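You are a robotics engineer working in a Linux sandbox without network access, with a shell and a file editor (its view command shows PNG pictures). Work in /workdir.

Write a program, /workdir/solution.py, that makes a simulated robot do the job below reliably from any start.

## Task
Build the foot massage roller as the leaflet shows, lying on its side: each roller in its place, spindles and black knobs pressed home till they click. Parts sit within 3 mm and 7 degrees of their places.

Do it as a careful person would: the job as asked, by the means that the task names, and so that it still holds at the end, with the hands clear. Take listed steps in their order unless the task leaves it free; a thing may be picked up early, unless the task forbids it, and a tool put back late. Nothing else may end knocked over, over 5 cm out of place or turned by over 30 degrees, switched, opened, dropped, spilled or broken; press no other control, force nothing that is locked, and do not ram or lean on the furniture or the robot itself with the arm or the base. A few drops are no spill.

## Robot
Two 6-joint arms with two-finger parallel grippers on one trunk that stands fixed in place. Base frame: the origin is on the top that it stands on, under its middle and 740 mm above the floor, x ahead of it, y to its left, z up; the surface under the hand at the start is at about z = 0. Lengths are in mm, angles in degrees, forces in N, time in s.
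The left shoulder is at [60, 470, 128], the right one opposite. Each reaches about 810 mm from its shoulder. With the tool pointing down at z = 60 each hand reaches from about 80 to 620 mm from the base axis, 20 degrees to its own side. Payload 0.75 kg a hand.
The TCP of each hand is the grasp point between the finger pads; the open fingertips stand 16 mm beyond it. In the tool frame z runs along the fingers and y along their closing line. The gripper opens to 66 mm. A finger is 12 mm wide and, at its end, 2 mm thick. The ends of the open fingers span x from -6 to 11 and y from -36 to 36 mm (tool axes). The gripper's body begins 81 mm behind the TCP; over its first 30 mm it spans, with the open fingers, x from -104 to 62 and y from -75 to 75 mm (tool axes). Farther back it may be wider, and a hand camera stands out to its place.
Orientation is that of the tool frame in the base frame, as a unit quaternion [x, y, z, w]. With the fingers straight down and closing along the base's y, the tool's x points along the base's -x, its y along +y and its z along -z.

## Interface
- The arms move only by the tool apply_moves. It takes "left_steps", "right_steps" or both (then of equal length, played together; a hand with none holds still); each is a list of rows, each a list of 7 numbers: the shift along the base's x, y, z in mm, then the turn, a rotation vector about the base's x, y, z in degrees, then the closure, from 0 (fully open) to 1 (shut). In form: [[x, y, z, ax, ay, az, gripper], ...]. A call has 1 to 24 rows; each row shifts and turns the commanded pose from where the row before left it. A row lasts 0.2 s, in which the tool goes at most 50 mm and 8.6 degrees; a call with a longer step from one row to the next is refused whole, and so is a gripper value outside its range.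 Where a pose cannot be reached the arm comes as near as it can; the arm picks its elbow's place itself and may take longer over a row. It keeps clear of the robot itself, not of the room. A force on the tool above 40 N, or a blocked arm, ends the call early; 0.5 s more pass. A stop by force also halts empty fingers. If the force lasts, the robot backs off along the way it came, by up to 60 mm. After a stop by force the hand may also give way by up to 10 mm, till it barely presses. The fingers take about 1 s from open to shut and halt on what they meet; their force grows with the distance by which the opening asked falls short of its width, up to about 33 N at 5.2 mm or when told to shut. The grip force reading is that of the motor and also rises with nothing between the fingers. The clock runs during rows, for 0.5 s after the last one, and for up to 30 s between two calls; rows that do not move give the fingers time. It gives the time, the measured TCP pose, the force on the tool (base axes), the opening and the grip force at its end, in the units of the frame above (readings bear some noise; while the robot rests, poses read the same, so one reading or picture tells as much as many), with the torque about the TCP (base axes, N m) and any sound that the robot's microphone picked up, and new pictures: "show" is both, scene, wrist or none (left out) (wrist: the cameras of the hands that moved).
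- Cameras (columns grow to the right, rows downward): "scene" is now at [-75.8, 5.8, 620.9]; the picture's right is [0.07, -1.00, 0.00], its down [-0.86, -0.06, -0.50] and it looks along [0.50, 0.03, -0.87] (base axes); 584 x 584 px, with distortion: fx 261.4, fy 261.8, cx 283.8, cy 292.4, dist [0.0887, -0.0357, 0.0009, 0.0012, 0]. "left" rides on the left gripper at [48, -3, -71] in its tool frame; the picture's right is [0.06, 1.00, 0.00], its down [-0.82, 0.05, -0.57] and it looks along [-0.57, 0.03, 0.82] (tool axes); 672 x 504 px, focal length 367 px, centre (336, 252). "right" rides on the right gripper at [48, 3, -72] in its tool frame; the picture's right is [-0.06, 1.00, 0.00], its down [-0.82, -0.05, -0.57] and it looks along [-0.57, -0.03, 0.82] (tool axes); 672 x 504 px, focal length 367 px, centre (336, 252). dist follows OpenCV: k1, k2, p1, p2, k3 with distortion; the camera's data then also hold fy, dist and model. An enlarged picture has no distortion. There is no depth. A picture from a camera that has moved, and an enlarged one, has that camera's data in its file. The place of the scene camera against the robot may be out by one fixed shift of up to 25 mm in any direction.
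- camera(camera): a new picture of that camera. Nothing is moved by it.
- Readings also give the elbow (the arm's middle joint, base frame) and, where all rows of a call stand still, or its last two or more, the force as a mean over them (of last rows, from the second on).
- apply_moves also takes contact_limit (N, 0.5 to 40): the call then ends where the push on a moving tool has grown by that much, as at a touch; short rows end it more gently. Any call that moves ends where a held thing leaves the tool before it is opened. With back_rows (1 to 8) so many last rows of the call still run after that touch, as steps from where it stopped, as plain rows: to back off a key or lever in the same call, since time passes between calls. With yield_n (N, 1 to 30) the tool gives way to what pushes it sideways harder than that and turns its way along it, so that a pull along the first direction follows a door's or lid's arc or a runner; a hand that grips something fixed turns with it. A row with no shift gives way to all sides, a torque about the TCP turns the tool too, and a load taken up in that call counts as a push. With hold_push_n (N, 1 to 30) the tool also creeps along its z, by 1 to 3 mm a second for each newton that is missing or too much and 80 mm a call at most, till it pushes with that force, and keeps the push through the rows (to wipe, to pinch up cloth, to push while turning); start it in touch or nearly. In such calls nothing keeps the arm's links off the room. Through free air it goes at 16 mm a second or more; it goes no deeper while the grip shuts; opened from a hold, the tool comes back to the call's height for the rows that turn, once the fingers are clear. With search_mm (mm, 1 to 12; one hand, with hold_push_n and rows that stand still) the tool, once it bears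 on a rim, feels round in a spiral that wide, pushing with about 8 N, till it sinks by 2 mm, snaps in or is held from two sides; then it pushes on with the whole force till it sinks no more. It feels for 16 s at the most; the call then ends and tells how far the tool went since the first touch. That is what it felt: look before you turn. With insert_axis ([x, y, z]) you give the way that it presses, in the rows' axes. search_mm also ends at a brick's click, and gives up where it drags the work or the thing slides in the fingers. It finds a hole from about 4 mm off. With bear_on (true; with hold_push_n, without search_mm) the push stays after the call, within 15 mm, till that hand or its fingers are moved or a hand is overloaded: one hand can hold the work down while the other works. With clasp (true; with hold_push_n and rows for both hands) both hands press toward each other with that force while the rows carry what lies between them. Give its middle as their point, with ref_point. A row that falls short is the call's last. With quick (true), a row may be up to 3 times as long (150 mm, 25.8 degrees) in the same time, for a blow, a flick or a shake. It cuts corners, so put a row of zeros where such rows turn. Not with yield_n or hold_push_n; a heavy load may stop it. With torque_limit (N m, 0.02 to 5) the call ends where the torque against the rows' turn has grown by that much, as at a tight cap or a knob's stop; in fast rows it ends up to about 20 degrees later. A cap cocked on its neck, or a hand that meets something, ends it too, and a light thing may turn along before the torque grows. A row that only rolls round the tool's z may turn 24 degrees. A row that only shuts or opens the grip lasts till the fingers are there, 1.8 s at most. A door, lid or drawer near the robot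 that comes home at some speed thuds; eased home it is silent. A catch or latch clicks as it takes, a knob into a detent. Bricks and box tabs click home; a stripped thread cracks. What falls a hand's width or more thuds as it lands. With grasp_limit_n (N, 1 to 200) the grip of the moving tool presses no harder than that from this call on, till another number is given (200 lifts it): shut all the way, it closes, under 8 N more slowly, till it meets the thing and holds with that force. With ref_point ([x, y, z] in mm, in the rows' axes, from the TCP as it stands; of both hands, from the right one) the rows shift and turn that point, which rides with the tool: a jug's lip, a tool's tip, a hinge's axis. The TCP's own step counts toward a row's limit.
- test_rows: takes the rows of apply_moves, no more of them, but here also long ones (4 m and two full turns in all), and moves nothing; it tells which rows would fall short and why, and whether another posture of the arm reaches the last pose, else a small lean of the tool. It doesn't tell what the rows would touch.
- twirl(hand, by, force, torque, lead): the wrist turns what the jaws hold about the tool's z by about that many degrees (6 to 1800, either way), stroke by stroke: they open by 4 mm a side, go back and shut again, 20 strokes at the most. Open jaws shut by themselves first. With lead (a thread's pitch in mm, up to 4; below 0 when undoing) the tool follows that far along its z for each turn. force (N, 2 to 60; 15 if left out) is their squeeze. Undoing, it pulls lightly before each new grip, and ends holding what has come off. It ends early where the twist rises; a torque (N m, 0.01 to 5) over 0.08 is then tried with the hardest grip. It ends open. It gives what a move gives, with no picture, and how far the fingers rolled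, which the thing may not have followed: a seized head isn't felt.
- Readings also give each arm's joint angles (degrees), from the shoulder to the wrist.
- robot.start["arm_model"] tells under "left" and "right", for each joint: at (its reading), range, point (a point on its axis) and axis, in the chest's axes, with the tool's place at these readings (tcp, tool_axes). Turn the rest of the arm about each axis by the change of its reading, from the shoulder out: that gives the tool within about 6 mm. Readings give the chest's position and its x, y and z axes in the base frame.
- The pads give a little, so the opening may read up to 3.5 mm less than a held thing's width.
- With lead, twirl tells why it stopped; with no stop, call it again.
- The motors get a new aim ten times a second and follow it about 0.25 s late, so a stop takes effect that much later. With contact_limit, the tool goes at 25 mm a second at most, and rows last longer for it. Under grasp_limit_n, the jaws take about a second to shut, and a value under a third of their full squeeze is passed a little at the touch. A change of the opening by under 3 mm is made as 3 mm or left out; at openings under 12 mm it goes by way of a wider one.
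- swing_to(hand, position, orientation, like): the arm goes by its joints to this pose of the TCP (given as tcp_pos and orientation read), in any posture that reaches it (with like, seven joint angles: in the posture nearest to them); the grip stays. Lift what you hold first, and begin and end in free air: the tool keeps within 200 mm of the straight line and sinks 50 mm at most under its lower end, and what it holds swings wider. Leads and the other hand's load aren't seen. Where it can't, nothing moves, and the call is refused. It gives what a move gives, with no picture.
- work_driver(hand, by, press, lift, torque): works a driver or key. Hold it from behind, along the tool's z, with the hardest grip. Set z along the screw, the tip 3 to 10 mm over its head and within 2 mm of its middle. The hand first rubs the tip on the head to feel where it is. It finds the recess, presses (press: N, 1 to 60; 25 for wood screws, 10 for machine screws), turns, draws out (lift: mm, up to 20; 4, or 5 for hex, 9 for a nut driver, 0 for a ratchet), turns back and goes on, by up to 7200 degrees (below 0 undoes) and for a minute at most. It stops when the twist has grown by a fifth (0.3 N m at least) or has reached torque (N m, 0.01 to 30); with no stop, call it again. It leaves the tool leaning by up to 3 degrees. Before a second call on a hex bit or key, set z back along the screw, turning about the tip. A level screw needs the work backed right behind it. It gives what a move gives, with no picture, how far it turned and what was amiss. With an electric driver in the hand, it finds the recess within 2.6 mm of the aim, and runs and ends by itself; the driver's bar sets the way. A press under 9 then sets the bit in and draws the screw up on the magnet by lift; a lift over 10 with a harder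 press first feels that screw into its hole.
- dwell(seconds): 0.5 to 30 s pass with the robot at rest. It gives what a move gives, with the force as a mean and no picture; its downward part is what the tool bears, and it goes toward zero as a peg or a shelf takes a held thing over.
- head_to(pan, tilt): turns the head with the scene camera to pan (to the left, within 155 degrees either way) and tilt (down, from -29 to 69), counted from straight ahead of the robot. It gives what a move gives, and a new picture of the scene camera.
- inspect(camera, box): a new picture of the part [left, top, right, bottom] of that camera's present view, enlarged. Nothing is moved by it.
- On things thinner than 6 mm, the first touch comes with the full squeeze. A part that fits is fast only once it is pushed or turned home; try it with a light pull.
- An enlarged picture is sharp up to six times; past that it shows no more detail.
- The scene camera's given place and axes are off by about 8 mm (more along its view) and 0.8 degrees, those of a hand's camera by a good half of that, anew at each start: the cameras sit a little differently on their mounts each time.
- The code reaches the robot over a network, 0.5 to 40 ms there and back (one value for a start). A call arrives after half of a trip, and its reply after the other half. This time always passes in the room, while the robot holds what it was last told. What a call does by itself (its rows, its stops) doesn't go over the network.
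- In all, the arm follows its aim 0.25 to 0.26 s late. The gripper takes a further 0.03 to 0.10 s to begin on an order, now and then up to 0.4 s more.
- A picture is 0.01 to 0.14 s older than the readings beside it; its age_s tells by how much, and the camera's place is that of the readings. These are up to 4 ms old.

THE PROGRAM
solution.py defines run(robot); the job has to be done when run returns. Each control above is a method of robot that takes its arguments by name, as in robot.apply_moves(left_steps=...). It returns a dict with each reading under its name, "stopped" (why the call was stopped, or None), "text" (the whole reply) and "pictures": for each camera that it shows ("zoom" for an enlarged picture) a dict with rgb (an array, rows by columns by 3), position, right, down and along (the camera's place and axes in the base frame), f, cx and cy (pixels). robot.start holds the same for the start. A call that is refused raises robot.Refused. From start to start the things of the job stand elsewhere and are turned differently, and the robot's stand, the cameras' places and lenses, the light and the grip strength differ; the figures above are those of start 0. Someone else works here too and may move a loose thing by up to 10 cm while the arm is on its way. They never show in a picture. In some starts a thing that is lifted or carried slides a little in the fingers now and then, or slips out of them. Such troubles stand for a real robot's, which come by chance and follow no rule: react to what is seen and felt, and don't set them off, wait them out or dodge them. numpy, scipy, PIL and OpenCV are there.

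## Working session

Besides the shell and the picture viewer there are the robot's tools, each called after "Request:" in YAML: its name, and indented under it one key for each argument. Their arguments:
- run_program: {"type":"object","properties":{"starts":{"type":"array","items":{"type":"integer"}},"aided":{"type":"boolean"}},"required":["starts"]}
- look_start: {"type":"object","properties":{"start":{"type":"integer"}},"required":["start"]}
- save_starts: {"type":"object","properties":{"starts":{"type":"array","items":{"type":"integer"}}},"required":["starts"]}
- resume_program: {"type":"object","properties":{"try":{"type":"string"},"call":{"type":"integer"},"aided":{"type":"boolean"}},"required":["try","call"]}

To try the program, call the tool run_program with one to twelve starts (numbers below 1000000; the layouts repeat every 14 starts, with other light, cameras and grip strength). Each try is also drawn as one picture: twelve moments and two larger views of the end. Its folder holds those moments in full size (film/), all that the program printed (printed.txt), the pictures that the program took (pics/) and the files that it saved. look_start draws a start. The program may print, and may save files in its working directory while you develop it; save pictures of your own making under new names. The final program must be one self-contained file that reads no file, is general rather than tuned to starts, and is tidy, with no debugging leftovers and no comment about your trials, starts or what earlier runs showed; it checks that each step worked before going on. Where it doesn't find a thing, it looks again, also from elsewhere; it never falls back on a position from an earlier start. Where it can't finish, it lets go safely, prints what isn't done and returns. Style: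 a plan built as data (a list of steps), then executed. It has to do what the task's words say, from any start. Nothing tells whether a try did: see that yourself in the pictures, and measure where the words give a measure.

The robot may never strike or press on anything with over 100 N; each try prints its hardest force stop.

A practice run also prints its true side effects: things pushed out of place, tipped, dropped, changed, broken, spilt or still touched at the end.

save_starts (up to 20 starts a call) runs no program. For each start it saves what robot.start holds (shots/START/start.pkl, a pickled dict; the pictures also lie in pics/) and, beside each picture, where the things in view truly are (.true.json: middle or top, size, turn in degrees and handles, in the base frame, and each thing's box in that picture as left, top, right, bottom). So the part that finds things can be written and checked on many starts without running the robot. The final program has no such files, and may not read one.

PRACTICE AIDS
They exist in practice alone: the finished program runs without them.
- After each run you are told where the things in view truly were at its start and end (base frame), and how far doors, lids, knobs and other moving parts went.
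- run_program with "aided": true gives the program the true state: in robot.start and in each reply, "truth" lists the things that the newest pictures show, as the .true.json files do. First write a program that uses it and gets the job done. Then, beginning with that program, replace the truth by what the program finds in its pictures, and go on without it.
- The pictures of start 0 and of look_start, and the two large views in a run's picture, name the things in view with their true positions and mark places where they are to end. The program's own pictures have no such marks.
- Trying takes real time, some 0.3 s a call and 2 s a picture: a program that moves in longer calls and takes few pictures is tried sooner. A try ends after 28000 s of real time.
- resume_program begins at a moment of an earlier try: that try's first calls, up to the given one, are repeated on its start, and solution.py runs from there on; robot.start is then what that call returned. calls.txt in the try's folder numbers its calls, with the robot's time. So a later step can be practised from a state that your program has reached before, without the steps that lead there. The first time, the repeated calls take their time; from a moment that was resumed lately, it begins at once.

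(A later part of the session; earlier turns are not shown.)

```bash
cd /workdir/dev; cat src/8*.py
```

```text
# ---------------------------------------------------------------- taking, seating and pressing

GOOD_FIT = 0.55
TOUCH = 26  # N, the push at which a way that should be free is given up


def spot(arm, thing, others):
    """Where the hand's camera sees a thing that should be about where it was."""
    lean = 1.5 if thing.kind == "spindle" and thing.upright else 0.4
    yaw = 2 if isinstance(thing.shape, Board) else 0.1 if abs(thing.pose[2, 2]) > 0.9 else 5
    fit = track(arm.look(), thing, np.diag(sigmas([3, 3, 1.2], [lean, lean, yaw])), others, 2)
    return fit.thing if fit.merit > GOOD_FIT else None


def take(arm, terrain, leg, others):
    """Takes a part up, if the hand's camera finds it where it should be."""
    thing, grip = leg.thing, GRIPS[leg.thing.kind]
    arm.grip(grip.opening)
    travel(arm, terrain, thing.pose @ leg.grasp @ shift(z=-STAND_OFF))
    for back in (32, 3):
        thing = spot(arm, thing, others)
        if thing is None or np.linalg.norm(thing.middle - leg.thing.middle) > 12:
            raise Gone(leg.thing)
        goal = thing.pose @ leg.grasp
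        arm.line(goal @ shift(z=-back), 12, contact_limit=TOUCH)
        arm.settle(goal @ shift(z=-back), sigmas(2, 1.5))
    arm.settle(goal, sigmas(0.8, 1))
    if np.any(abs(arm.miss(goal)) > sigmas(3, 3)):
        raise Setback(f"the fingers do not get round the {thing.kind}")
    arm.grip(0)
    if not 0.65 * grip.width < arm.gap < grip.width + 4:
        arm.grip(grip.opening)
        raise Setback(f"the fingers missed the {thing.kind}")
    arm.load = thing.at(inverse(leg.hold))


def best_swing(view, spindle, axis, spread, others):
    """The fit of a spindle, swung about its near end till its far end lies where its colour ends."""
    near, far = sorted([0, spindle.shape.height], key=lambda z: np.linalg.norm(carry(spindle.pose, [0, 0, z]) - view.eye))

    def merit(fit):
        middle, tip = view.project(carry(fit.thing.pose, [spindle.shape.middle, [0, 0, far]]))
        ahead = unit(tip - middle)
        end = tip + ahead * ((view.project(fit.thing.skin[::7]) - tip) @ ahead).max()
        inside, outside = sample(view.mask("pale", 1), end + np.outer([-5, 4], ahead), 0.3)
        return fit.edges + 0.4 * (inside - outside)

    pivot = carry(spindle.pose, [0, 0, near])
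    guesses = [spindle.at(screw(np.r_[0, 0, 0, axis * angle * DEG], pivot) @ spindle.pose) for angle in span(-5, 5, 1)]
    return max((fit_edges(view, guess, guess, spread, others) for guess in guesses), key=merit)


def measure_load(arm, view, others):
    """Finds how the part sits in the fingers, in which it may have slid or swung."""
    hand, load = arm.hand, arm.load.at(arm.hand @ arm.load.pose)
    give = np.kron(np.eye(2), hand[:3, :3]) @ np.diag(sigmas([3, 1, 3], [1, 4, 1]))
    spread = about(give, carry(hand, [0, 0, -5]), load.middle)
    fit = track(view, load, spread, others, 3)
    if fit.merit < 0.7:
        far = track(view, search(view, load, 2.5 * spread, others, 3000), spread, others, 3)
        fit = far if far.edges > fit.edges + 0.1 and far.merit > fit.merit else fit
    if load.kind == "spindle":
        fit = best_swing(view, fit.thing, hand[:3, 1], spread, others)
    if fit.merit < GOOD_FIT:
        raise Setback(f"the {load.kind} is not to be made out in the fingers")
    arm.load = fit.thing.at(inverse(hand) @ fit.thing.pose)
    return fit.thing


def measure_piece(view, host, kind, place):
    """The fit of a part that should be in its place on the host. Till it is pressed home, a spindle may lean."""
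    piece, lean = Thing(kind, host.pose @ place), 3 if kind == "spindle" else 0.4
    spread = about(np.diag(sigmas([1.2, 1.2, 0.8], [lean, lean, 0.3])), carry(piece.pose, [0, 0, 5]), piece.middle)
    return track(view, piece, spread, [host], 3)


def measure_host(view, host, others):
    """Where the hand's camera sees the thing that is worked on."""
    fit = track(view, host, np.diag(sigmas([2.5, 2.5, 1.2], [0.3, 0.3, 0.8])), others, 2)
    if fit.merit < 0.42 or np.linalg.norm(fit.thing.middle - host.middle) > 12:
        raise Setback(f"the {host.kind} is not where it was")
    return fit.thing


def viewpoint(arm, terrain, hand, host, marks):
    """A pose near that one from which the hand's camera sees the marks past the fingers and their load."""
    lens, skin = arm.lens(), moving_skin(arm.gap, arm.load)
    targets = np.vstack([mark + [0, 0, 1] + ring(8, 0, 5)[0] for mark in marks])

    def cost(offset):
        pose = shift(*offset) @ hand
        if arm.leeway(pose) < -1 or terrain.overlap(carry(pose, skin), 12) > -6:
            return np.inf
        lens.pose = pose @ arm.camera_on_hand
        solids = host.solids + (arm.load.at(pose @ arm.load.pose).solids if arm.load else [])
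        seen = lens.shows(targets) & ~rays_blocked(lens.eye, targets, solids)
        return np.linalg.norm(offset) / 150 - seen.mean()

    return shift(*min(grid(span(-48, 48, 12), span(-48, 48, 12), [0, 25]), key=cost)) @ hand


def aligned(hand, load, pose):
    """The pose nearest to the hand's in which its load is in that pose."""
    if isinstance(load.shape, Board):
        return pose @ inverse(load.pose)
    axes = inverse(pose) @ hand @ load.pose
    if axes[2, 2] < 0:
        pose = pose @ shift(z=load.shape.height) @ turn("y", 180)
        axes = inverse(pose) @ hand @ load.pose
    return pose @ turn("z", np.arctan2(axes[1, 0] - axes[0, 1], axes[0, 0] + axes[1, 1]) / DEG) @ inverse(load.pose)


def enter(arm, goal, entry, doubt):
    """Feeds the load into or onto its guide; tells whether it went.

    Where it lands on the rim, it is lifted and aimed anew, nearer to the camera or farther off by that doubt.
    """
    tip = arm.load.pose[:3, 3]
    tolerance = sigmas([0.45, 0.45, 0.9], [0.7, 0.7, 0.3 if isinstance(arm.load.shape, Board) else 4])
    ahead = unit((carry(goal, tip) - carry(goal, arm.camera_on_hand[:3, 3])) * [1, 1, 0])

    def depth():
        return arm.miss(mouth, tip)[2]

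    arm.line(shift(z=entry + 10) @ goal)
    for offset in (0, 0, doubt, -doubt):
        arc, mouth = arm.shoulder_arc(tip), shift(*offset * ahead) @ shift(z=entry) @ goal
        arm.settle(shift(*2 * arc / arc[2]) @ mouth, tolerance, tip)
        for _ in range(2):
            if depth() < 1:
                arm.dip(tip, 5.5 - depth())
        for _ in range(3):
            if 0.6 < depth() < 3.5:
                arm.nudge(shift(z=-7) @ mouth, tip, tolerance, free=False)
        if depth() >= 3.5:
            return True
        for _ in range(3):
            if depth() > -1:
                arm.dip(tip, -3.5)
    return False


def lower(arm, goal):
    """Lowers the load straight down; tells how far short of the goal it stays."""
    tip = arm.load.pose[:3, 3]
    while (left := -arm.miss(goal, tip)[2]) > 8:
        arm.line(shift(z=max(left - 35, 3)) @ goal, 8, contact_limit=TOUCH)
        if -arm.miss(goal, tip)[2] > left - 2:
            return left
    arm.settle(goal, sigmas(1, 1.5), tip, 3)
    return -arm.miss(goal, tip)[2]


def release(arm):
    arm.relax()
    arm.load, width = None, GRIPS[arm.load.kind].width
    arm.grip(width + PLAY)
    arm.line(shift(z=20) @ arm.hand, 7)


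def set_down(arm, terrain):
    """Lowers the load onto whatever is below it, and lets go."""
    clearance = -terrain.overlap(carry(arm.hand, moving_skin(arm.gap, arm.load)), 4)
    with contextlib.suppress(Setback):
        arm.line(shift(z=-max(clearance - 2, 0)) @ arm.hand, 8, contact_limit=TOUCH)
    if arm.load:
        release(arm)


def insert(arm, seat, hand, slide, others, doubt):
    """Brings the load into its seat on the host, as far as the hand can go with it; tells whether that worked."""
    if not enter(arm, aligned(hand, arm.load, seat.pose), seat.entry, doubt):
        return False
    off = measure_load(arm, arm.look(), others + [seat.host]).pose[:3, 3] - seat.pose[:3, 3]
    if np.linalg.norm(off[:2]) > 3 + doubt or off[2] > seat.entry - 1.5:
        return False
    short = lower(arm, shift(*off[:2], slide) @ aligned(hand, arm.load, seat.pose))
    return arm.clicks or short < max(3, seat.entry - slide - 20)


def put(arm, terrain, seat, others):
    """Seats the load and lets go of it."""
    for doubt in (1, 2, 3, 1, 2):
        cost, hand, slide = way_to_put(arm, terrain, arm.load, seat)
        if np.isinf(cost):
            raise Setback(f"the {arm.load.kind} cannot be seated as it is held")
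        above, host = shift(z=seat.entry + 16) @ hand, seat.host
        mouths = carry(shift(z=seat.entry) @ seat.pose, arm.load.shape.marks * [1, 1, 0])
        travel(arm, terrain, viewpoint(arm, terrain, above, host, mouths) if host else shift(z=10) @ above)
        view = arm.look()
        load = measure_load(arm, view, others + [host] * bool(host))
        if host:
            seat = seat._replace(host=measure_host(view, host, others + [load]))
        goal = aligned(hand, arm.load, seat.pose)
        if np.any(abs(twist_between(hand, goal)[3:]) > 5 * DEG):
            continue
        if insert(arm, seat, hand, slide, others, doubt) if host else lower(arm, goal) < 8:
            release(arm)
            return
        arm.line(shift(z=seat.entry + 16) @ aligned(arm.hand, arm.load, seat.pose), 8)
    raise Setback(f"the {arm.load.kind} does not go into its place")


def way_to_press(arm, terrain, top):
    """The cost of pressing on that point with the lowest edge of the shut fingers, the hand's pose, and the edge."""
    options = list(itertools.product(range(0, 360, 10), (0, 8, 16, 24, 32, 40, 48)))
    edges = np.array([[4.8 * (tilt > 0), 0, 0] for _, tilt in options])
    hands = np.array([shift(*top) @ pointing(*option) @ shift(*-edge) for option, edge in zip(options, edges)])
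    cost, k = cheapest(awkwardness(arm, hands, 40) + 0.3 * (edges[:, 0] > 0),
                       lambda k: tightness(terrain, room_for(arm, shift(z=4) @ hands[k], 0)))
    return cost, hands[k], edges[k]


def press(arms, terrain, assembly, others):
    """Presses the assembly's newest piece down till it clicks."""
    _, *earlier, (kind, place) = assembly.pieces
    top = carry(assembly.pose @ place, [0, 0, SHAPES[kind].height])
    (cost, hand, edge), arm = min(((way_to_press(arm, terrain, top), arm) for arm in arms), key=lambda way: way[0][0])
    if np.isinf(cost):
        raise Setback("no hand can get there to press")
    arm.grip(0)
    travel(arm, terrain, viewpoint(arm, terrain, shift(z=25) @ hand, assembly, [top]))
    view = arm.look()
    host = measure_host(view, assembly.with_pieces(earlier), others + [Thing(kind, assembly.pose @ place)])
    fit = measure_piece(view, host, kind, place)
    if fit.merit < 0.42:
        raise Setback(f"the {kind} is not in its place")
    hand = shift(*(carry(fit.thing.pose, [0, 0, SHAPES[kind].height]) - top)) @ hand
    tolerance = sigmas([0.5, 0.5, 1], [1.5, 1.5, 5])
    arm.line(shift(z=10) @ hand)
    arm.settle(shift(z=3) @ hand, tolerance, edge)
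    arm.nudge(shift(z=-1) @ hand, edge, tolerance)
    arm.bear_down(edge)
    arm.line(shift(z=20) @ hand)
```

```bash
cd /workdir/dev; cat src/9*.py; cat exp/trace.py
```

```text
# ---------------------------------------------------------------- the bench

class Bench:
    """The robot and what it knows of the table."""

    def __init__(self, robot, stock):
        self.arms = [Arm(robot, side) for side in ("left", "right")]
        self.scene = SceneCamera(robot)
        self.stock = Counter(stock + ["dark cheek", "rack"])
        self.things, self.leaflet, self.corners = [], np.zeros((0, 3)), None
        self.calibrated = self.room_made = False
        self.latest = None  # the pieces with the one that was last brought, whether or not it got there
        self.doubt = 0

    @property
    def assembly(self):
        return one_of(self.things, "dark cheek")

    @property
    def pieces(self):
        return self.assembly.pieces[1:] if self.assembly else []

    @pieces.setter
    def pieces(self, pieces):
        self.things = [self.assembly.with_pieces(pieces)] + self.others(self.assembly)

    @property
    def wanted(self):
        """How many things of each kind have to be on the table."""
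        return self.stock - Counter([kind for kind, _ in self.pieces] + [arm.load.kind for arm in self.arms if arm.load])

    def others(self, *things):
        return [other for other in self.things if not any(other is thing for thing in things)]

    def terrain(self, things, *skins, floor=0):
        return Terrain([self.leaflet, *skins] + [thing.skin for thing in things], floor if self.calibrated else 150)

    def survey(self):
        """Takes the hands out of the way and finds everything."""
        for arm in self.arms:
            park(arm, self.terrain(self.things))
        view = self.scene.overview()
        table, self.corners, self.leaflet = open_table(view)
        for _ in range(2):
            things = find_things(view, table.copy(), self.things, self.wanted)
            if self.pieces and not one_of(things, "dark cheek"):
                raise Setback("the dark cheek is not to be seen")
            self.things = things
            if not self.review():
                break

    def review(self):
        """Looks closely at the place of the latest piece, and tells whether the picture sets the record right."""
        if not self.latest or not self.assembly or any(arm.load for arm in self.arms):
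            return False
        *earlier, (kind, place) = self.latest
        view = self.scene.close_up(Thing(kind, self.assembly.pose @ place))
        fit, believed = measure_piece(view, self.assembly.with_pieces(earlier), kind, place), len(self.pieces) > len(earlier)
        if fit.share < 0.4 or (fit.merit > 0.25 if believed else fit.merit < 0.65):
            return False
        self.pieces = earlier if believed else self.latest
        return True

    def find(self, kind):
        """The loose things of a kind. Where one is missing, the hands' cameras look for it."""
        if sum(thing.kind == kind for thing in self.things) < self.wanted[kind]:
            found = look_around(self.arms, self.terrain(self.things, floor=55), self.things, kind, self.scene.pose[:3, 3])
            self.things = self.things + [new for new in found if not any(new.clashes_with(old) for old in self.things)]
        things = [thing for thing in self.things if thing.kind == kind]
        if not things:
            raise Setback(f"no {kind} is to be seen")
        return things

    def calibrate(self):
        cheek, = self.find("dark cheek")
        calibration = Calibration(self.arms, self.scene, [cheek] + self.others(cheek))
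        calibration.add(self.scene.overview(), calibration.things)
        calibration.run(self.leaflet)
        self.things, self.calibrated = calibration.things, True

    def leg_for(self, things, goal, later=None, clear=()):
        """The next leg that brings one of the things toward the goal.

        With later, the assembly as it will stand, the thing is only set aside. The skins in clear are kept free.
        """
        choices = Choices(self.arms, things[0].kind, self.doubt)

        def best(scenery):
            options = [(np.inf, None)]
            for thing in things if later is None else []:
                options.append(choices.direct(self.terrain(scenery(thing)), thing, goal))
            for thing in things if min(cost for cost, _ in options) > RELAY_COST + 2 else []:
                others, future = scenery(thing), [later.skin] if later else []
                spots = free_spots(thing.kind, one_of(others, "rack"), self.terrain(others, *clear), self.corners)
                options.append(choices.by_relay(self.terrain(others), thing, goal, spots, self.terrain(others, *future)))
            return min(options, key=lambda option: option[0])[1]

        return best(self.others) or self.leg_to_unblock(best(self.fixtures), clear)

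    def fixtures(self, moved):
        return [thing for thing in self.others(moved) if thing.kind not in SMALL_PARTS or thing.kind == "spindle"]

    def leg_to_unblock(self, leg, clear):
        """A leg that takes a small part out of the way of that one."""
        if leg is None or len(clear) > 1:
            raise Setback("no way is found to move the part")
        load, start, end = hands_of(leg, self.terrain(self.fixtures(leg.thing)))
        room = np.vstack([room_to_take(leg.arm, leg.thing, start, leg.hold), room_to_put(leg.arm, load, end, leg.seat)])
        small = self.others(leg.thing, *self.fixtures(leg.thing))
        blocker = max(small, key=lambda thing: Terrain([thing.skin], -99).overlap(room, 8), default=None)
        if blocker is None:
            raise Setback("no way is found to move the part")
        return self.leg_aside(blocker, self.assembly, (*clear, room[room[:, 2] < 60] + [0, 0, 20]))

    def leg_aside(self, thing, later, clear=()):
        return self.leg_for([thing], Seat(None, shift(z=170) @ later.pose, 0), later, clear)

    def move(self, leg):
        """Takes a part and seats it; if that fails, once more after a new look at the table."""
        arm, seat, others = leg.arm, leg.seat, self.others(leg.thing)
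        try:
            take(arm, self.terrain(others), leg, others)
        except Gone:
            self.things = others if self.doubt else self.things
            raise
        self.things = others
        try:
            self.place(arm, seat)
        except Setback:
            if not (arm.load and seat.host):
                raise
            self.survey()
            self.place(arm, seat._replace(host=self.find(seat.host.kind)[0]))

    def place(self, arm, seat):
        kind, joins = arm.load.kind, seat.host and seat.host is self.assembly
        if joins:
            self.latest = self.pieces + [(kind, seat.place)]
        for each in self.arms:
            each.clicks = 0
        put(arm, self.terrain(self.things), seat, self.others(seat.host))
        if joins:
            self.pieces = self.latest
        else:
            self.things = self.things + [Thing(kind, seat.pose)]

    def empty_hands(self):
        """Sets aside whatever a hand still holds."""
        for arm in filter(lambda arm: arm.load, self.arms):
            terrain = self.terrain(self.things)
            spots = free_spots(arm.load.kind, one_of(self.things, "rack"), terrain, self.corners)
            with contextlib.suppress(Setback):
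                if spots:
                    self.place(arm, min(spots, key=lambda seat: way_to_put(arm, terrain, arm.load, seat)[0]))
            if arm.load:
                set_down(arm, terrain)
            self.survey()

    def withdraw(self):
        """Leaves the hands empty and clear of the work."""
        for arm in self.arms:
            terrain = self.terrain(self.things)
            with contextlib.suppress(Setback):
                park(arm, terrain)
            if arm.load:
                with contextlib.suppress(Setback):
                    set_down(arm, terrain)
                    park(arm, terrain)


# ---------------------------------------------------------------- the steps

class Calibrate:
    name = "finding the parts"

    def done(self, bench):
        return bench.calibrated

    def attempt(self, bench):
        bench.calibrate()


class MakeRoom:
    """Lays the dark cheek where the hands can work on it, and moves the parts that it would shut in."""
    name = "laying out the parts"

    def done(self, bench):
        return bench.room_made

    def attempt(self, bench):
        bench.find("dark cheek")
        leg = self.leg_to_site(bench) or self.leg_to_open_place(bench)
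        if leg:
            bench.move(leg)
        bench.room_made = not leg

    def leg_to_site(self, bench):
        cheek = bench.assembly
        if all(any(arm.leeway(shift(x, y, 60) @ pointing(90 * arm.inward, 25)) > 0 and arm.leeway(shift(x, y, 60) @ pointing(180, 12)) > 0 for arm in bench.arms)
               for x, y, _ in carry(cheek.pose, cheek.shape.marks)):
            return None
        fixed, small = bench.terrain(bench.fixtures(cheek)), bench.others(cheek, *bench.fixtures(cheek))

        def cost(site):
            footprint = carry(site, cheek.shape.skin[::23]) * [1, 1, 0]
            in_the_way = sum(np.linalg.norm(footprint - thing.middle * [1, 1, 0], axis=1).min() < 34 for thing in small)
            return 3 * in_the_way + np.linalg.norm(site[:2, 3] - [240, 0]) / 25 + 99 * (fixed.overlap(footprint, 16) > 1)

        sites = [shift(x, y) @ turn("z", np.sign(cheek.pose[1, 0]) * 90 + yaw)
                 for x, y, yaw in grid(span(205, 305, 10), span(-60, 60, 20), (-12, 0, 12))]
        goal = Seat(None, min(sites, key=cost), 0)
        return bench.leg_for([cheek], goal, clear=(cheek.at(goal.pose).skin,))

    def leg_to_open_place(self, bench):
        cheek = bench.assembly
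        built = cheek.with_pieces([(step.kind, step.place) for step in MOUNTS[:-5]])
        for thing in bench.others(cheek):
            if thing.kind in GRIPS and thing.kind != "spindle":
                choices = Choices(bench.arms, thing.kind)
                now, then = (choices.taking(bench.terrain([stage]), thing.pose).min() for stage in (cheek, built))
                if then > min(now + 2.5, RELAY_COST):
                    return bench.leg_aside(thing, built)
        return None


class Mount:
    """Brings a part to its place on the dark cheek; entry is how far above that place it meets its guide."""

    def __init__(self, kind, name, place, entry):
        self.kind, self.name, self.place, self.entry = kind, name, place, entry

    def done(self, bench):
        return len(bench.pieces) > MOUNTS.index(self)

    def attempt(self, bench):
        seat = Seat(bench.find("dark cheek")[0], self.place, self.entry)
        bench.move(bench.leg_for(bench.find(self.kind), seat))


class Press:
    """Presses the part that was just mounted down by its travel, unless it has clicked already."""

    def __init__(self, mount, travel):
        self.mount, self.name, self.home = mount, f"pressing home {mount.name}", shift(z=-travel) @ mount.place

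    def done(self, bench):
        return self.mount.done(bench) and np.allclose(bench.pieces[MOUNTS.index(self.mount)][1], self.home)

    def attempt(self, bench):
        if not any(arm.clicks for arm in bench.arms):
            press(bench.arms, bench.terrain(bench.things), bench.assembly, bench.others(bench.assembly))
        bench.pieces, bench.latest = bench.pieces[:-1] + [(self.mount.kind, self.home)], None


# The rollers on each spindle, from the dark cheek up, as the leaflet shows them.
STACKS = [["ball", "ribbed", "ball"], ["ribbed", "studded", "ribbed"], ["spool", "spool"], ["studded", "ball", "studded"]]
SPINDLE_TOP, SNAP_TRAVEL = 148, 1.5


def build_plan():
    plan, floor = [Calibrate(), MakeRoom()], SHAPES["dark cheek"].height
    for number, (x, y) in reversed(list(enumerate(HOLES, 1))):
        foot = SPINDLE_TOP - SHAPES["spindle"].height + SNAP_TRAVEL
        plan.append(Mount("spindle", f"spindle {number}", shift(x, y, foot), floor - foot))
        plan.append(Press(plan[-1], SNAP_TRAVEL))
    for layer, (number, (x, y)) in itertools.product(range(3), enumerate(HOLES, 1)):
        stack = [f"{look} roller" for look in STACKS[number - 1]]
        if layer < len(stack):
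            z = floor + sum(SHAPES[kind].height for kind in stack[:layer])
            plan.append(Mount(stack[layer], f"the {stack[layer]} of layer {layer + 1} on spindle {number}",
                              shift(x, y, z), SPINDLE_TOP - z))
    z = floor + sum(SHAPES[f"{look} roller"].height for look in STACKS[0])
    plan.append(Mount("pale cheek", "the pale cheek", shift(z=z), SPINDLE_TOP - z))
    z += SHAPES["pale cheek"].height + SNAP_TRAVEL
    for number, (x, y) in enumerate(HOLES, 1):
        plan.append(Mount("knob", f"knob {number}", shift(x, y, z), SPINDLE_TOP - z))
        plan.append(Press(plan[-1], SNAP_TRAVEL))
    return plan


PLAN = build_plan()
MOUNTS = [step for step in PLAN if isinstance(step, Mount)]
MOST_SETBACKS, MOST_ATTEMPTS = 8, 16  # at one step


def carry_out(bench, refusal):
    """Looks at the table and goes on with the first step that is not done, till none is left or one will not work."""
    step, setbacks, attempts = PLAN[0], Counter(), Counter()
    while setbacks[step] < MOST_SETBACKS and attempts[step] < MOST_ATTEMPTS:
        try:
            bench.survey()
            bench.empty_hands()
            step = next((step for step in PLAN if not step.done(bench)), None)
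            if step is None:
                return
            attempts[step] += 1
            bench.doubt = setbacks[step]
            step.attempt(bench)
        except (Setback, refusal) as setback:
            print(f"{step.name}: {setback}")
            setbacks[step] += 1


def run(robot):
    bench = Bench(robot, [step.kind for step in MOUNTS])
    carry_out(bench, robot.Refused)
    bench.withdraw()
    left = [step.name for step in PLAN if not step.done(bench)]
    print("Not done: " + "; ".join(left) if left else "The foot massage roller is built.")


import resource,pickle,time,base64,traceback,sys
np.set_printoptions(precision=1,suppress=True,linewidth=220)
_G=globals();NAME={id(v):k for k,v in SHAPES.items()}
def plain(t): return t and (t.kind,t.pose,t.pieces)
def unplain(p): return p and Thing(p[0],p[1],p[2])
class Tap:
    def __init__(s,robot,n=0):
        s.r,s.n,s.t,s.start,s.Refused,s.calls,s.last=robot,n,0,robot.start,robot.Refused,[],robot.start
    def __getattr__(s,name):
        def f(**k):
            r=getattr(s.r,name)(**k);s.n+=1;s.t=r.get('time_s',s.t)
            s.calls.append((s.n,name,k,{a:b for a,b in r.items() if a not in('pictures',)}))
            if r.get('heard') or r.get('stopped'): log('   !',r.get('heard'),r.get('stopped'))
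            return r
        return f
def log(*a):
    print(f"{TAP.n:4d} {TAP.t:5.0f}",*a,file=OUT,flush=True)
FITS=[]
def _wrap(name,before=None,after=None,owner=None):
    f=getattr(owner,name) if owner else _G[name]
    def g(*a,**k):
        if before: before(*a,**k)
        r=f(*a,**k)
        if after: after(r,*a,**k)
        return r
    if owner: setattr(owner,name,g)
    else: _G[name]=g
def tw(a,b):
    d=twist_between(a.pose@shift(*a.shape.middle),b.pose@shift(*b.shape.middle));return f"{d[:3]}{d[3:]/DEG}"
_track=track
def track(view,thing,spread,others=(),searches=1):
    r=_track(view,thing,spread,others,searches);who=sys._getframe(1).f_code.co_name
    if who in('spot','measure_load','measure_host','measure_piece'):
        log(f"    {who} {thing.kind} e{r.edges:.2f} c{r.colour:.2f} s{r.share:.2f} d{tw(thing,r.thing)}")
        FITS.append(dict(n=TAP.n,who=who,pose=view.pose,f=view.focal,centre=view.centre,hidden=np.packbits(view.hidden>0),thing=plain(thing),fit=plain(r.thing),spread=spread,others=[plain(o) for o in others],score=r[1:]))
    return r
def _leg(b,leg):
    H=leg.thing.pose@leg.grasp
    log(f"  move {leg.thing.kind} {leg.thing.middle}{'' if leg.thing.upright else ' LYING'} {leg.arm.side} tilt{np.arctan2(-leg.hold[2,0],-leg.hold[2,2])/DEG:.0f} J{leg.arm.solve(H)/DEG} -> {leg.seat.host and leg.seat.host.kind} {leg.seat.pose[:3,3]}")
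_wrap('move',_leg,owner=Bench)
def _ml(r,arm,view,others):
    if r.kind=='spindle':
        f=FITS[-1];log(f"      swing {tw(unplain(f['fit']),r)} tip {r.pose[:3,3]}");FITS.append({**f,'fit':plain(r),'score':(2,2,1)})
_wrap('measure_load',after=_ml)
_wrap('take',after=lambda r,arm,*a:log(f"   took gap {arm.gap}"))
_wrap('enter',after=lambda r,arm,goal,entry,d:log(f"   enter {r} miss{arm.miss(shift(z=entry)@goal,arm.load.pose[:3,3])/sigmas(1,1)} F{arm.push}"))
_wrap('lower',after=lambda r,arm,goal:log(f"   lowered miss{arm.miss(goal,arm.load.pose[:3,3])/sigmas(1,1)} F{arm.push} J{arm.angles/DEG}"))
_wrap('settle',after=lambda r,arm,goal,tol,point=(0,0,0),tries=14:log(f"     settled{arm.miss(goal,point)/sigmas(1,1)} F{arm.push}"),owner=Arm)
_wrap('dip',after=lambda r,arm,p,d:log(f"     dip {d:.1f} {carry(arm.hand,p)} F{arm.push}"),owner=Arm)
_wrap('nudge',after=lambda r,arm,g,p,t,free=True:free or log(f"     wiggle {carry(arm.hand,p)} F{arm.push}"),owner=Arm)
_wrap('bear_down',before=lambda arm,*a,**k:log(f"   bear_down {arm.side} {arm.hand[:3,3]} J{arm.angles/DEG} F{arm.push}"),owner=Arm)
def _state(b):
    nop=lambda p:{k:(v if k!='rgb' else v.shape) for k,v in p.items()}
    return dict(arms=[{**{k:v for k,v in a.__dict__.items() if k not in('robot','picture','load')},'picture':nop(a.picture),'load':plain(a.load)} for a in b.arms],
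      scene=dict(error=b.scene.error,given=b.scene.given,whole=nop(b.scene.whole)),things=[plain(t) for t in b.things],
      rest={k:v for k,v in b.__dict__.items() if k not in('arms','scene','things','leaflet')},n=TAP.n)
def _restore(S,robot):
    b=Bench.__new__(Bench);b.arms=[];pic=lambda p:{**p,'rgb':np.zeros(p['rgb'],np.uint8)}
    for d in S['arms']:
        a=Arm.__new__(Arm);a.__dict__.update(d);a.robot=robot;a.picture=pic(d['picture']);a.load=unplain(d['load']);b.arms.append(a)
    b.scene=SceneCamera.__new__(SceneCamera);b.scene.__dict__.update(S['scene']);b.scene.whole=pic(S['scene']['whole']);b.scene.robot=robot
    b.__dict__.update(S['rest']);b.things=[unplain(p) for p in S['things']];b.leaflet=np.zeros((0,3))
    return b
STATES=[];STOP=None;RESUME=None
class Halt(Exception): pass
def _attempt(step,b):
    STATES.append(_state(b));log(f"STEP {step.name} (cpu {time.process_time():.0f} mem {resource.getrusage(0).ru_maxrss//1024})")
    if STOP and STOP(step,b): raise Halt()
for C in {type(s) for s in PLAN}: _wrap('attempt',_attempt,owner=C)
def _surveyed(r,b):
    have=Counter(t.kind for t in b.things);log(f"  survey {len(b.things)} missing {dict(b.wanted-have)} lying {[t.kind for t in b.things if not t.upright]} cheek {b.assembly and b.assembly.pose[:3,3]} pieces {len(b.pieces)}")
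_wrap('survey',after=_surveyed,owner=Bench)
_wrap('look_around',after=lambda r,*a:log(f"  look_around {a[3]} {[(t.middle,t.upright) for t in r]}"))
_wrap('set_down',before=lambda arm,t:log('  SET_DOWN'))
_wrap('review',after=lambda r,b:r and log('  REVIEW changed',len(b.pieces)),owner=Bench)
_init=Setback.__init__
def _sb(s,*a):
    Exception.__init__(s,*a);log('  SETBACK',*a)
Setback.__init__=_sb
_run=run
def run(robot):
    global TAP,OUT
    OUT=open('trace.txt','w');S=RESUME and pickle.loads(base64.b64decode(RESUME));TAP=Tap(robot,S['n'] if S else 0)
    try:
        if S:
            b=_restore(S,TAP);carry_out(b,robot.Refused);b.withdraw();print([s.name for s in PLAN if not s.done(b)])
        else: _run(TAP)
    except Halt: print('halted')
    except Exception: print(traceback.format_exc());log(traceback.format_exc())
    finally: pickle.dump(dict(calls=TAP.calls,fits=FITS,states=STATES),open('log.pkl','wb'))
```

```bash
cd /workdir; ls; ls runs 2>/dev/null | tail -12; cat dev/t24.py; cat dev/t15.py; cat dev/mk.py; cat dev/ana.py
```

```text
dev
pics
runs
shots
solution.py
start0
030_start5
031_start5
032_start5
033_start5
034_start5
035_start5
036_start28
036_start29
036_start30
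036_start32
036_start34
036_start37
from ana import *
for d in sorted(glob.glob(f'/workdir/runs/{sys.argv[1]}*/log.pkl')):
    R=Run(d[:-8]);L=[]
    for n,c in R.calls.items():
        for l in c[3]['text'].split('\n'):
            if 'reach' in l or 'longer' in l: L.append((n,re.sub(r'.*can: ','',l)[:110]))
    print(d.split('/')[-2],len(L),[x for x in L if not(860<x[0]<992)][:6])
from t12 import *
import sol
class FB(Bench):
    def __init__(s,n):
        st,s.things,s.leaflet,s.corners=load(n);s.arms=[Linkage(x,st) for x in('left','right')];s.calibrated=True;s.room_made=False;s.doubt=0;s.out=[];s.latest=None
        s.stock=Counter(t.kind for t in s.things)
        for a in s.arms: a.load=None;a.clicks=0
    def survey(s): pass
    def move(s,leg):
        th=leg.thing;terr=s.terrain(s.others(th));c1=way_to_take(leg.arm,terr,th,leg.hold)[0];c2,h,sl=way_to_put(leg.arm,terr,th.at(inverse(leg.hold)),leg.seat)
        sk=abs(twist_between(leg.hold,leg.grasp)[5]/DEG) if 'cheek' in th.kind else 0
        d=f"{th.kind[:4]}:{desc(leg)}"+(f"s{sk:.0f}" if sk>1 else '')+f"/{c1+c2:.0f}"+(f"v{sl:.0f}" if sl>45 else '')
        s.things=s.others(th)
        if leg.seat.host and leg.seat.host.kind=='dark cheek':
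            s.pieces=s.pieces+[(th.kind,leg.seat.place)]
            if c1+c2>3 or sl>45 or 'pale' in d: s.out.append(d)
        else: s.things.append(th.at(leg.seat.pose));s.out.append(f"[{d} {th.middle[0]:.0f},{th.middle[1]:.0f}>{leg.seat.pose[0,3]:.0f},{leg.seat.pose[1,3]:.0f}]")
def fp(arms,terrain,A,o):
    sh,pl=A.solids[-1];top=carry(pl,[0,0,sh.height]);c,h,e=min((way_to_press(a,terrain,top) for a in arms),key=lambda w:w[0])
    if c>1.5:B.out.append(f"press{np.arccos(-h[2,2])/DEG:.0f}/{c:.1f}")
sol.press=fp
if __name__=='__main__':
  for n in map(int,sys.argv[1:]):
    t0=time.time();B=FB(n);A=B.assembly;y=np.arctan2(A.pose[1,0],A.pose[0,0])/DEG;carry_out(B,KeyError);print(n,f"{time.time()-t0:.0f}s ({A.pose[0,3]:.0f},{A.pose[1,3]:.0f},{y:.0f})",len(B.pieces),' '.join(B.out),flush=True)
"""mk.py [stop=<text>] [resume=<run>:<call>]"""
import sys,subprocess,pickle,base64
o=dict(a.split('=',1) for a in sys.argv[1:]);x=''
if 'stop' in o: x+=f"STOP=lambda step,b:{o['stop']!r} in step.name\n"
if 'setbacks' in o: x+=f"STOP=lambda step,b:b.doubt>={o['setbacks']}"+(f" or {o['stop']!r} in step.name" if 'stop' in o else '')+"\n"
if 'resume' in o:
    r,n=o['resume'].split(':');S=[s for s in pickle.load(open(f'/workdir/runs/{r}/log.pkl','rb'))['states'] if s['n']==int(n)][0]
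    x+=f"RESUME={base64.b64encode(pickle.dumps(S))!r}\n"
if 'patch' in o: x+=open(o['patch']).read()
open('/workdir/dev/exp/opt.py','w').write(x)
subprocess.run(['python3','build.py','exp/trace.py','exp/opt.py'],cwd='/workdir/dev')
from dbg import *
import re
def unplain(p): return p and Thing(p[0],p[1],p[2])
class Run:
    def __init__(s,name):
        s.dir=glob.glob(f'/workdir/runs/{name}*')[0] if not name.startswith('/') else name
        d=pickle.load(open(s.dir+'/log.pkl','rb'));s.calls={c[0]:c for c in d['calls']};s.fits=d['fits'];s.states=d['states']
        s.pics=sorted(glob.glob(s.dir+'/pics/*.png'),key=lambda f:int(f.split('/')[-1].split('_')[0]))
        s.piccalls=[c[0] for c in d['calls'] if c[1] in('camera','inspect','head_to')]
    def rd(s,n):
        while 'left_elbow' not in s.calls[n][3]: n-=1
        return s.calls[n][3]
    def arm(s,side,n=1e9):
        S=[x for x in s.states if x['n']<=n][-1];d=[a for a in S['arms'] if a['side']==side][0]
        a=Arm.__new__(Arm);a.__dict__.update(d);a.picture={**d['picture'],'rgb':np.zeros(d['picture']['rgb'],np.uint8)};return a
    def pic(s,n):
        P=s.pics[len(s.pics)-len(s.piccalls):];return cv2.imread(P[s.piccalls.index(n)])[...,::-1]
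    def view(s,f):
        rgb=s.pic(f['n']);v=View(dict(rgb=rgb,f=f['f'],cx=f['centre'][0]+.5,cy=f['centre'][1]+.5),f['pose'])
        v.hidden=np.unpackbits(f['hidden'])[:rgb.shape[0]*rgb.shape[1]].reshape(rgb.shape[:2]);return v
    def show(s,ns,cols=2,scale=1,crop=None,out='/workdir/dev/m1.png'):
        ims=[]
        for n in ns:
            F=[f for f in s.fits if f['n']==n];v=s.view(F[0]);best={}
            for f in F:
                if f['who'] not in best or sum(f['score'][:2])>sum(best[f['who']]['score'][:2]): best[f['who']]=f
            T=[unplain(f['fit']) for f in best.values()];im=draw(v,T,scale)
            if crop:
                c=(v.project(carry(T[0].pose,[[0,0,0]]))[0]*scale).astype(int);h=crop*scale;c=np.clip(c,h,np.array(im.shape[1::-1])-h);im=im[c[1]-h:c[1]+h,c[0]-h:c[0]+h].copy()
            cv2.putText(im,str(n),(5,15),0,0.5,(255,255,255));ims.append(im)
        mont(ims,cols,out)
    def path(s,side,a,b,point=None):
        A=s.arm(side,a);last=None
        if point is None:
            f=[f for f in s.fits if f['n']<=a and f['who']=='measure_load'][-1]
            point=carry(inverse(A.hand_at(A.angles_read(s.rd(f['n'])))),f['fit'][1][:3,3])
        for n in range(a,b+1):
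            r=s.rd(n);q=A.angles_read(r);H=A.hand_at(q)
            rows=np.array(s.calls[n][2].get(side+'_steps',[[0]*7]))
            print(n,s.calls[n][1][:5],carry(H,point).round(1),'dq',(0 if last is None else (q-last)/DEG),'F',r[side+'_ft_force'],'cmd',rows[:,:6].sum(0).round(1),r.get('heard') or '');last=q
if __name__=='__main__':
    R=Run(sys.argv[1]);R.show([int(x) for x in sys.argv[2:]])
def joints(R,side):
    """per call: aim, angle, torque"""
    A=R.arm(side);A.errors=np.zeros(21);out=[];C=None
    for n in sorted(R.calls):
        c=R.calls[n];r=c[3]
        if 'left_elbow' not in r: continue
        q=A.angles_read(r);T=A.chain(q)[0]
        if C is None or r.get('stopped'): C=T.copy()
        else:
            for row in c[2].get(side+'_steps',[]):
                C=frame(Rotation.from_rotvec(np.array(row[3:6])*DEG).as_matrix()@C[:3,:3],C[:3,3]+row[:3])
        if side+'_steps' not in c[2]: continue
        J=A.rates(q,T[:3,3]);tau=J.T@np.r_[r[side+'_ft_force'],np.array(r[side+'_moment'])*1000]/1000
        out.append((n,A.solve(C@FINGERTIP)/DEG,q/DEG,tau))
    return out
```

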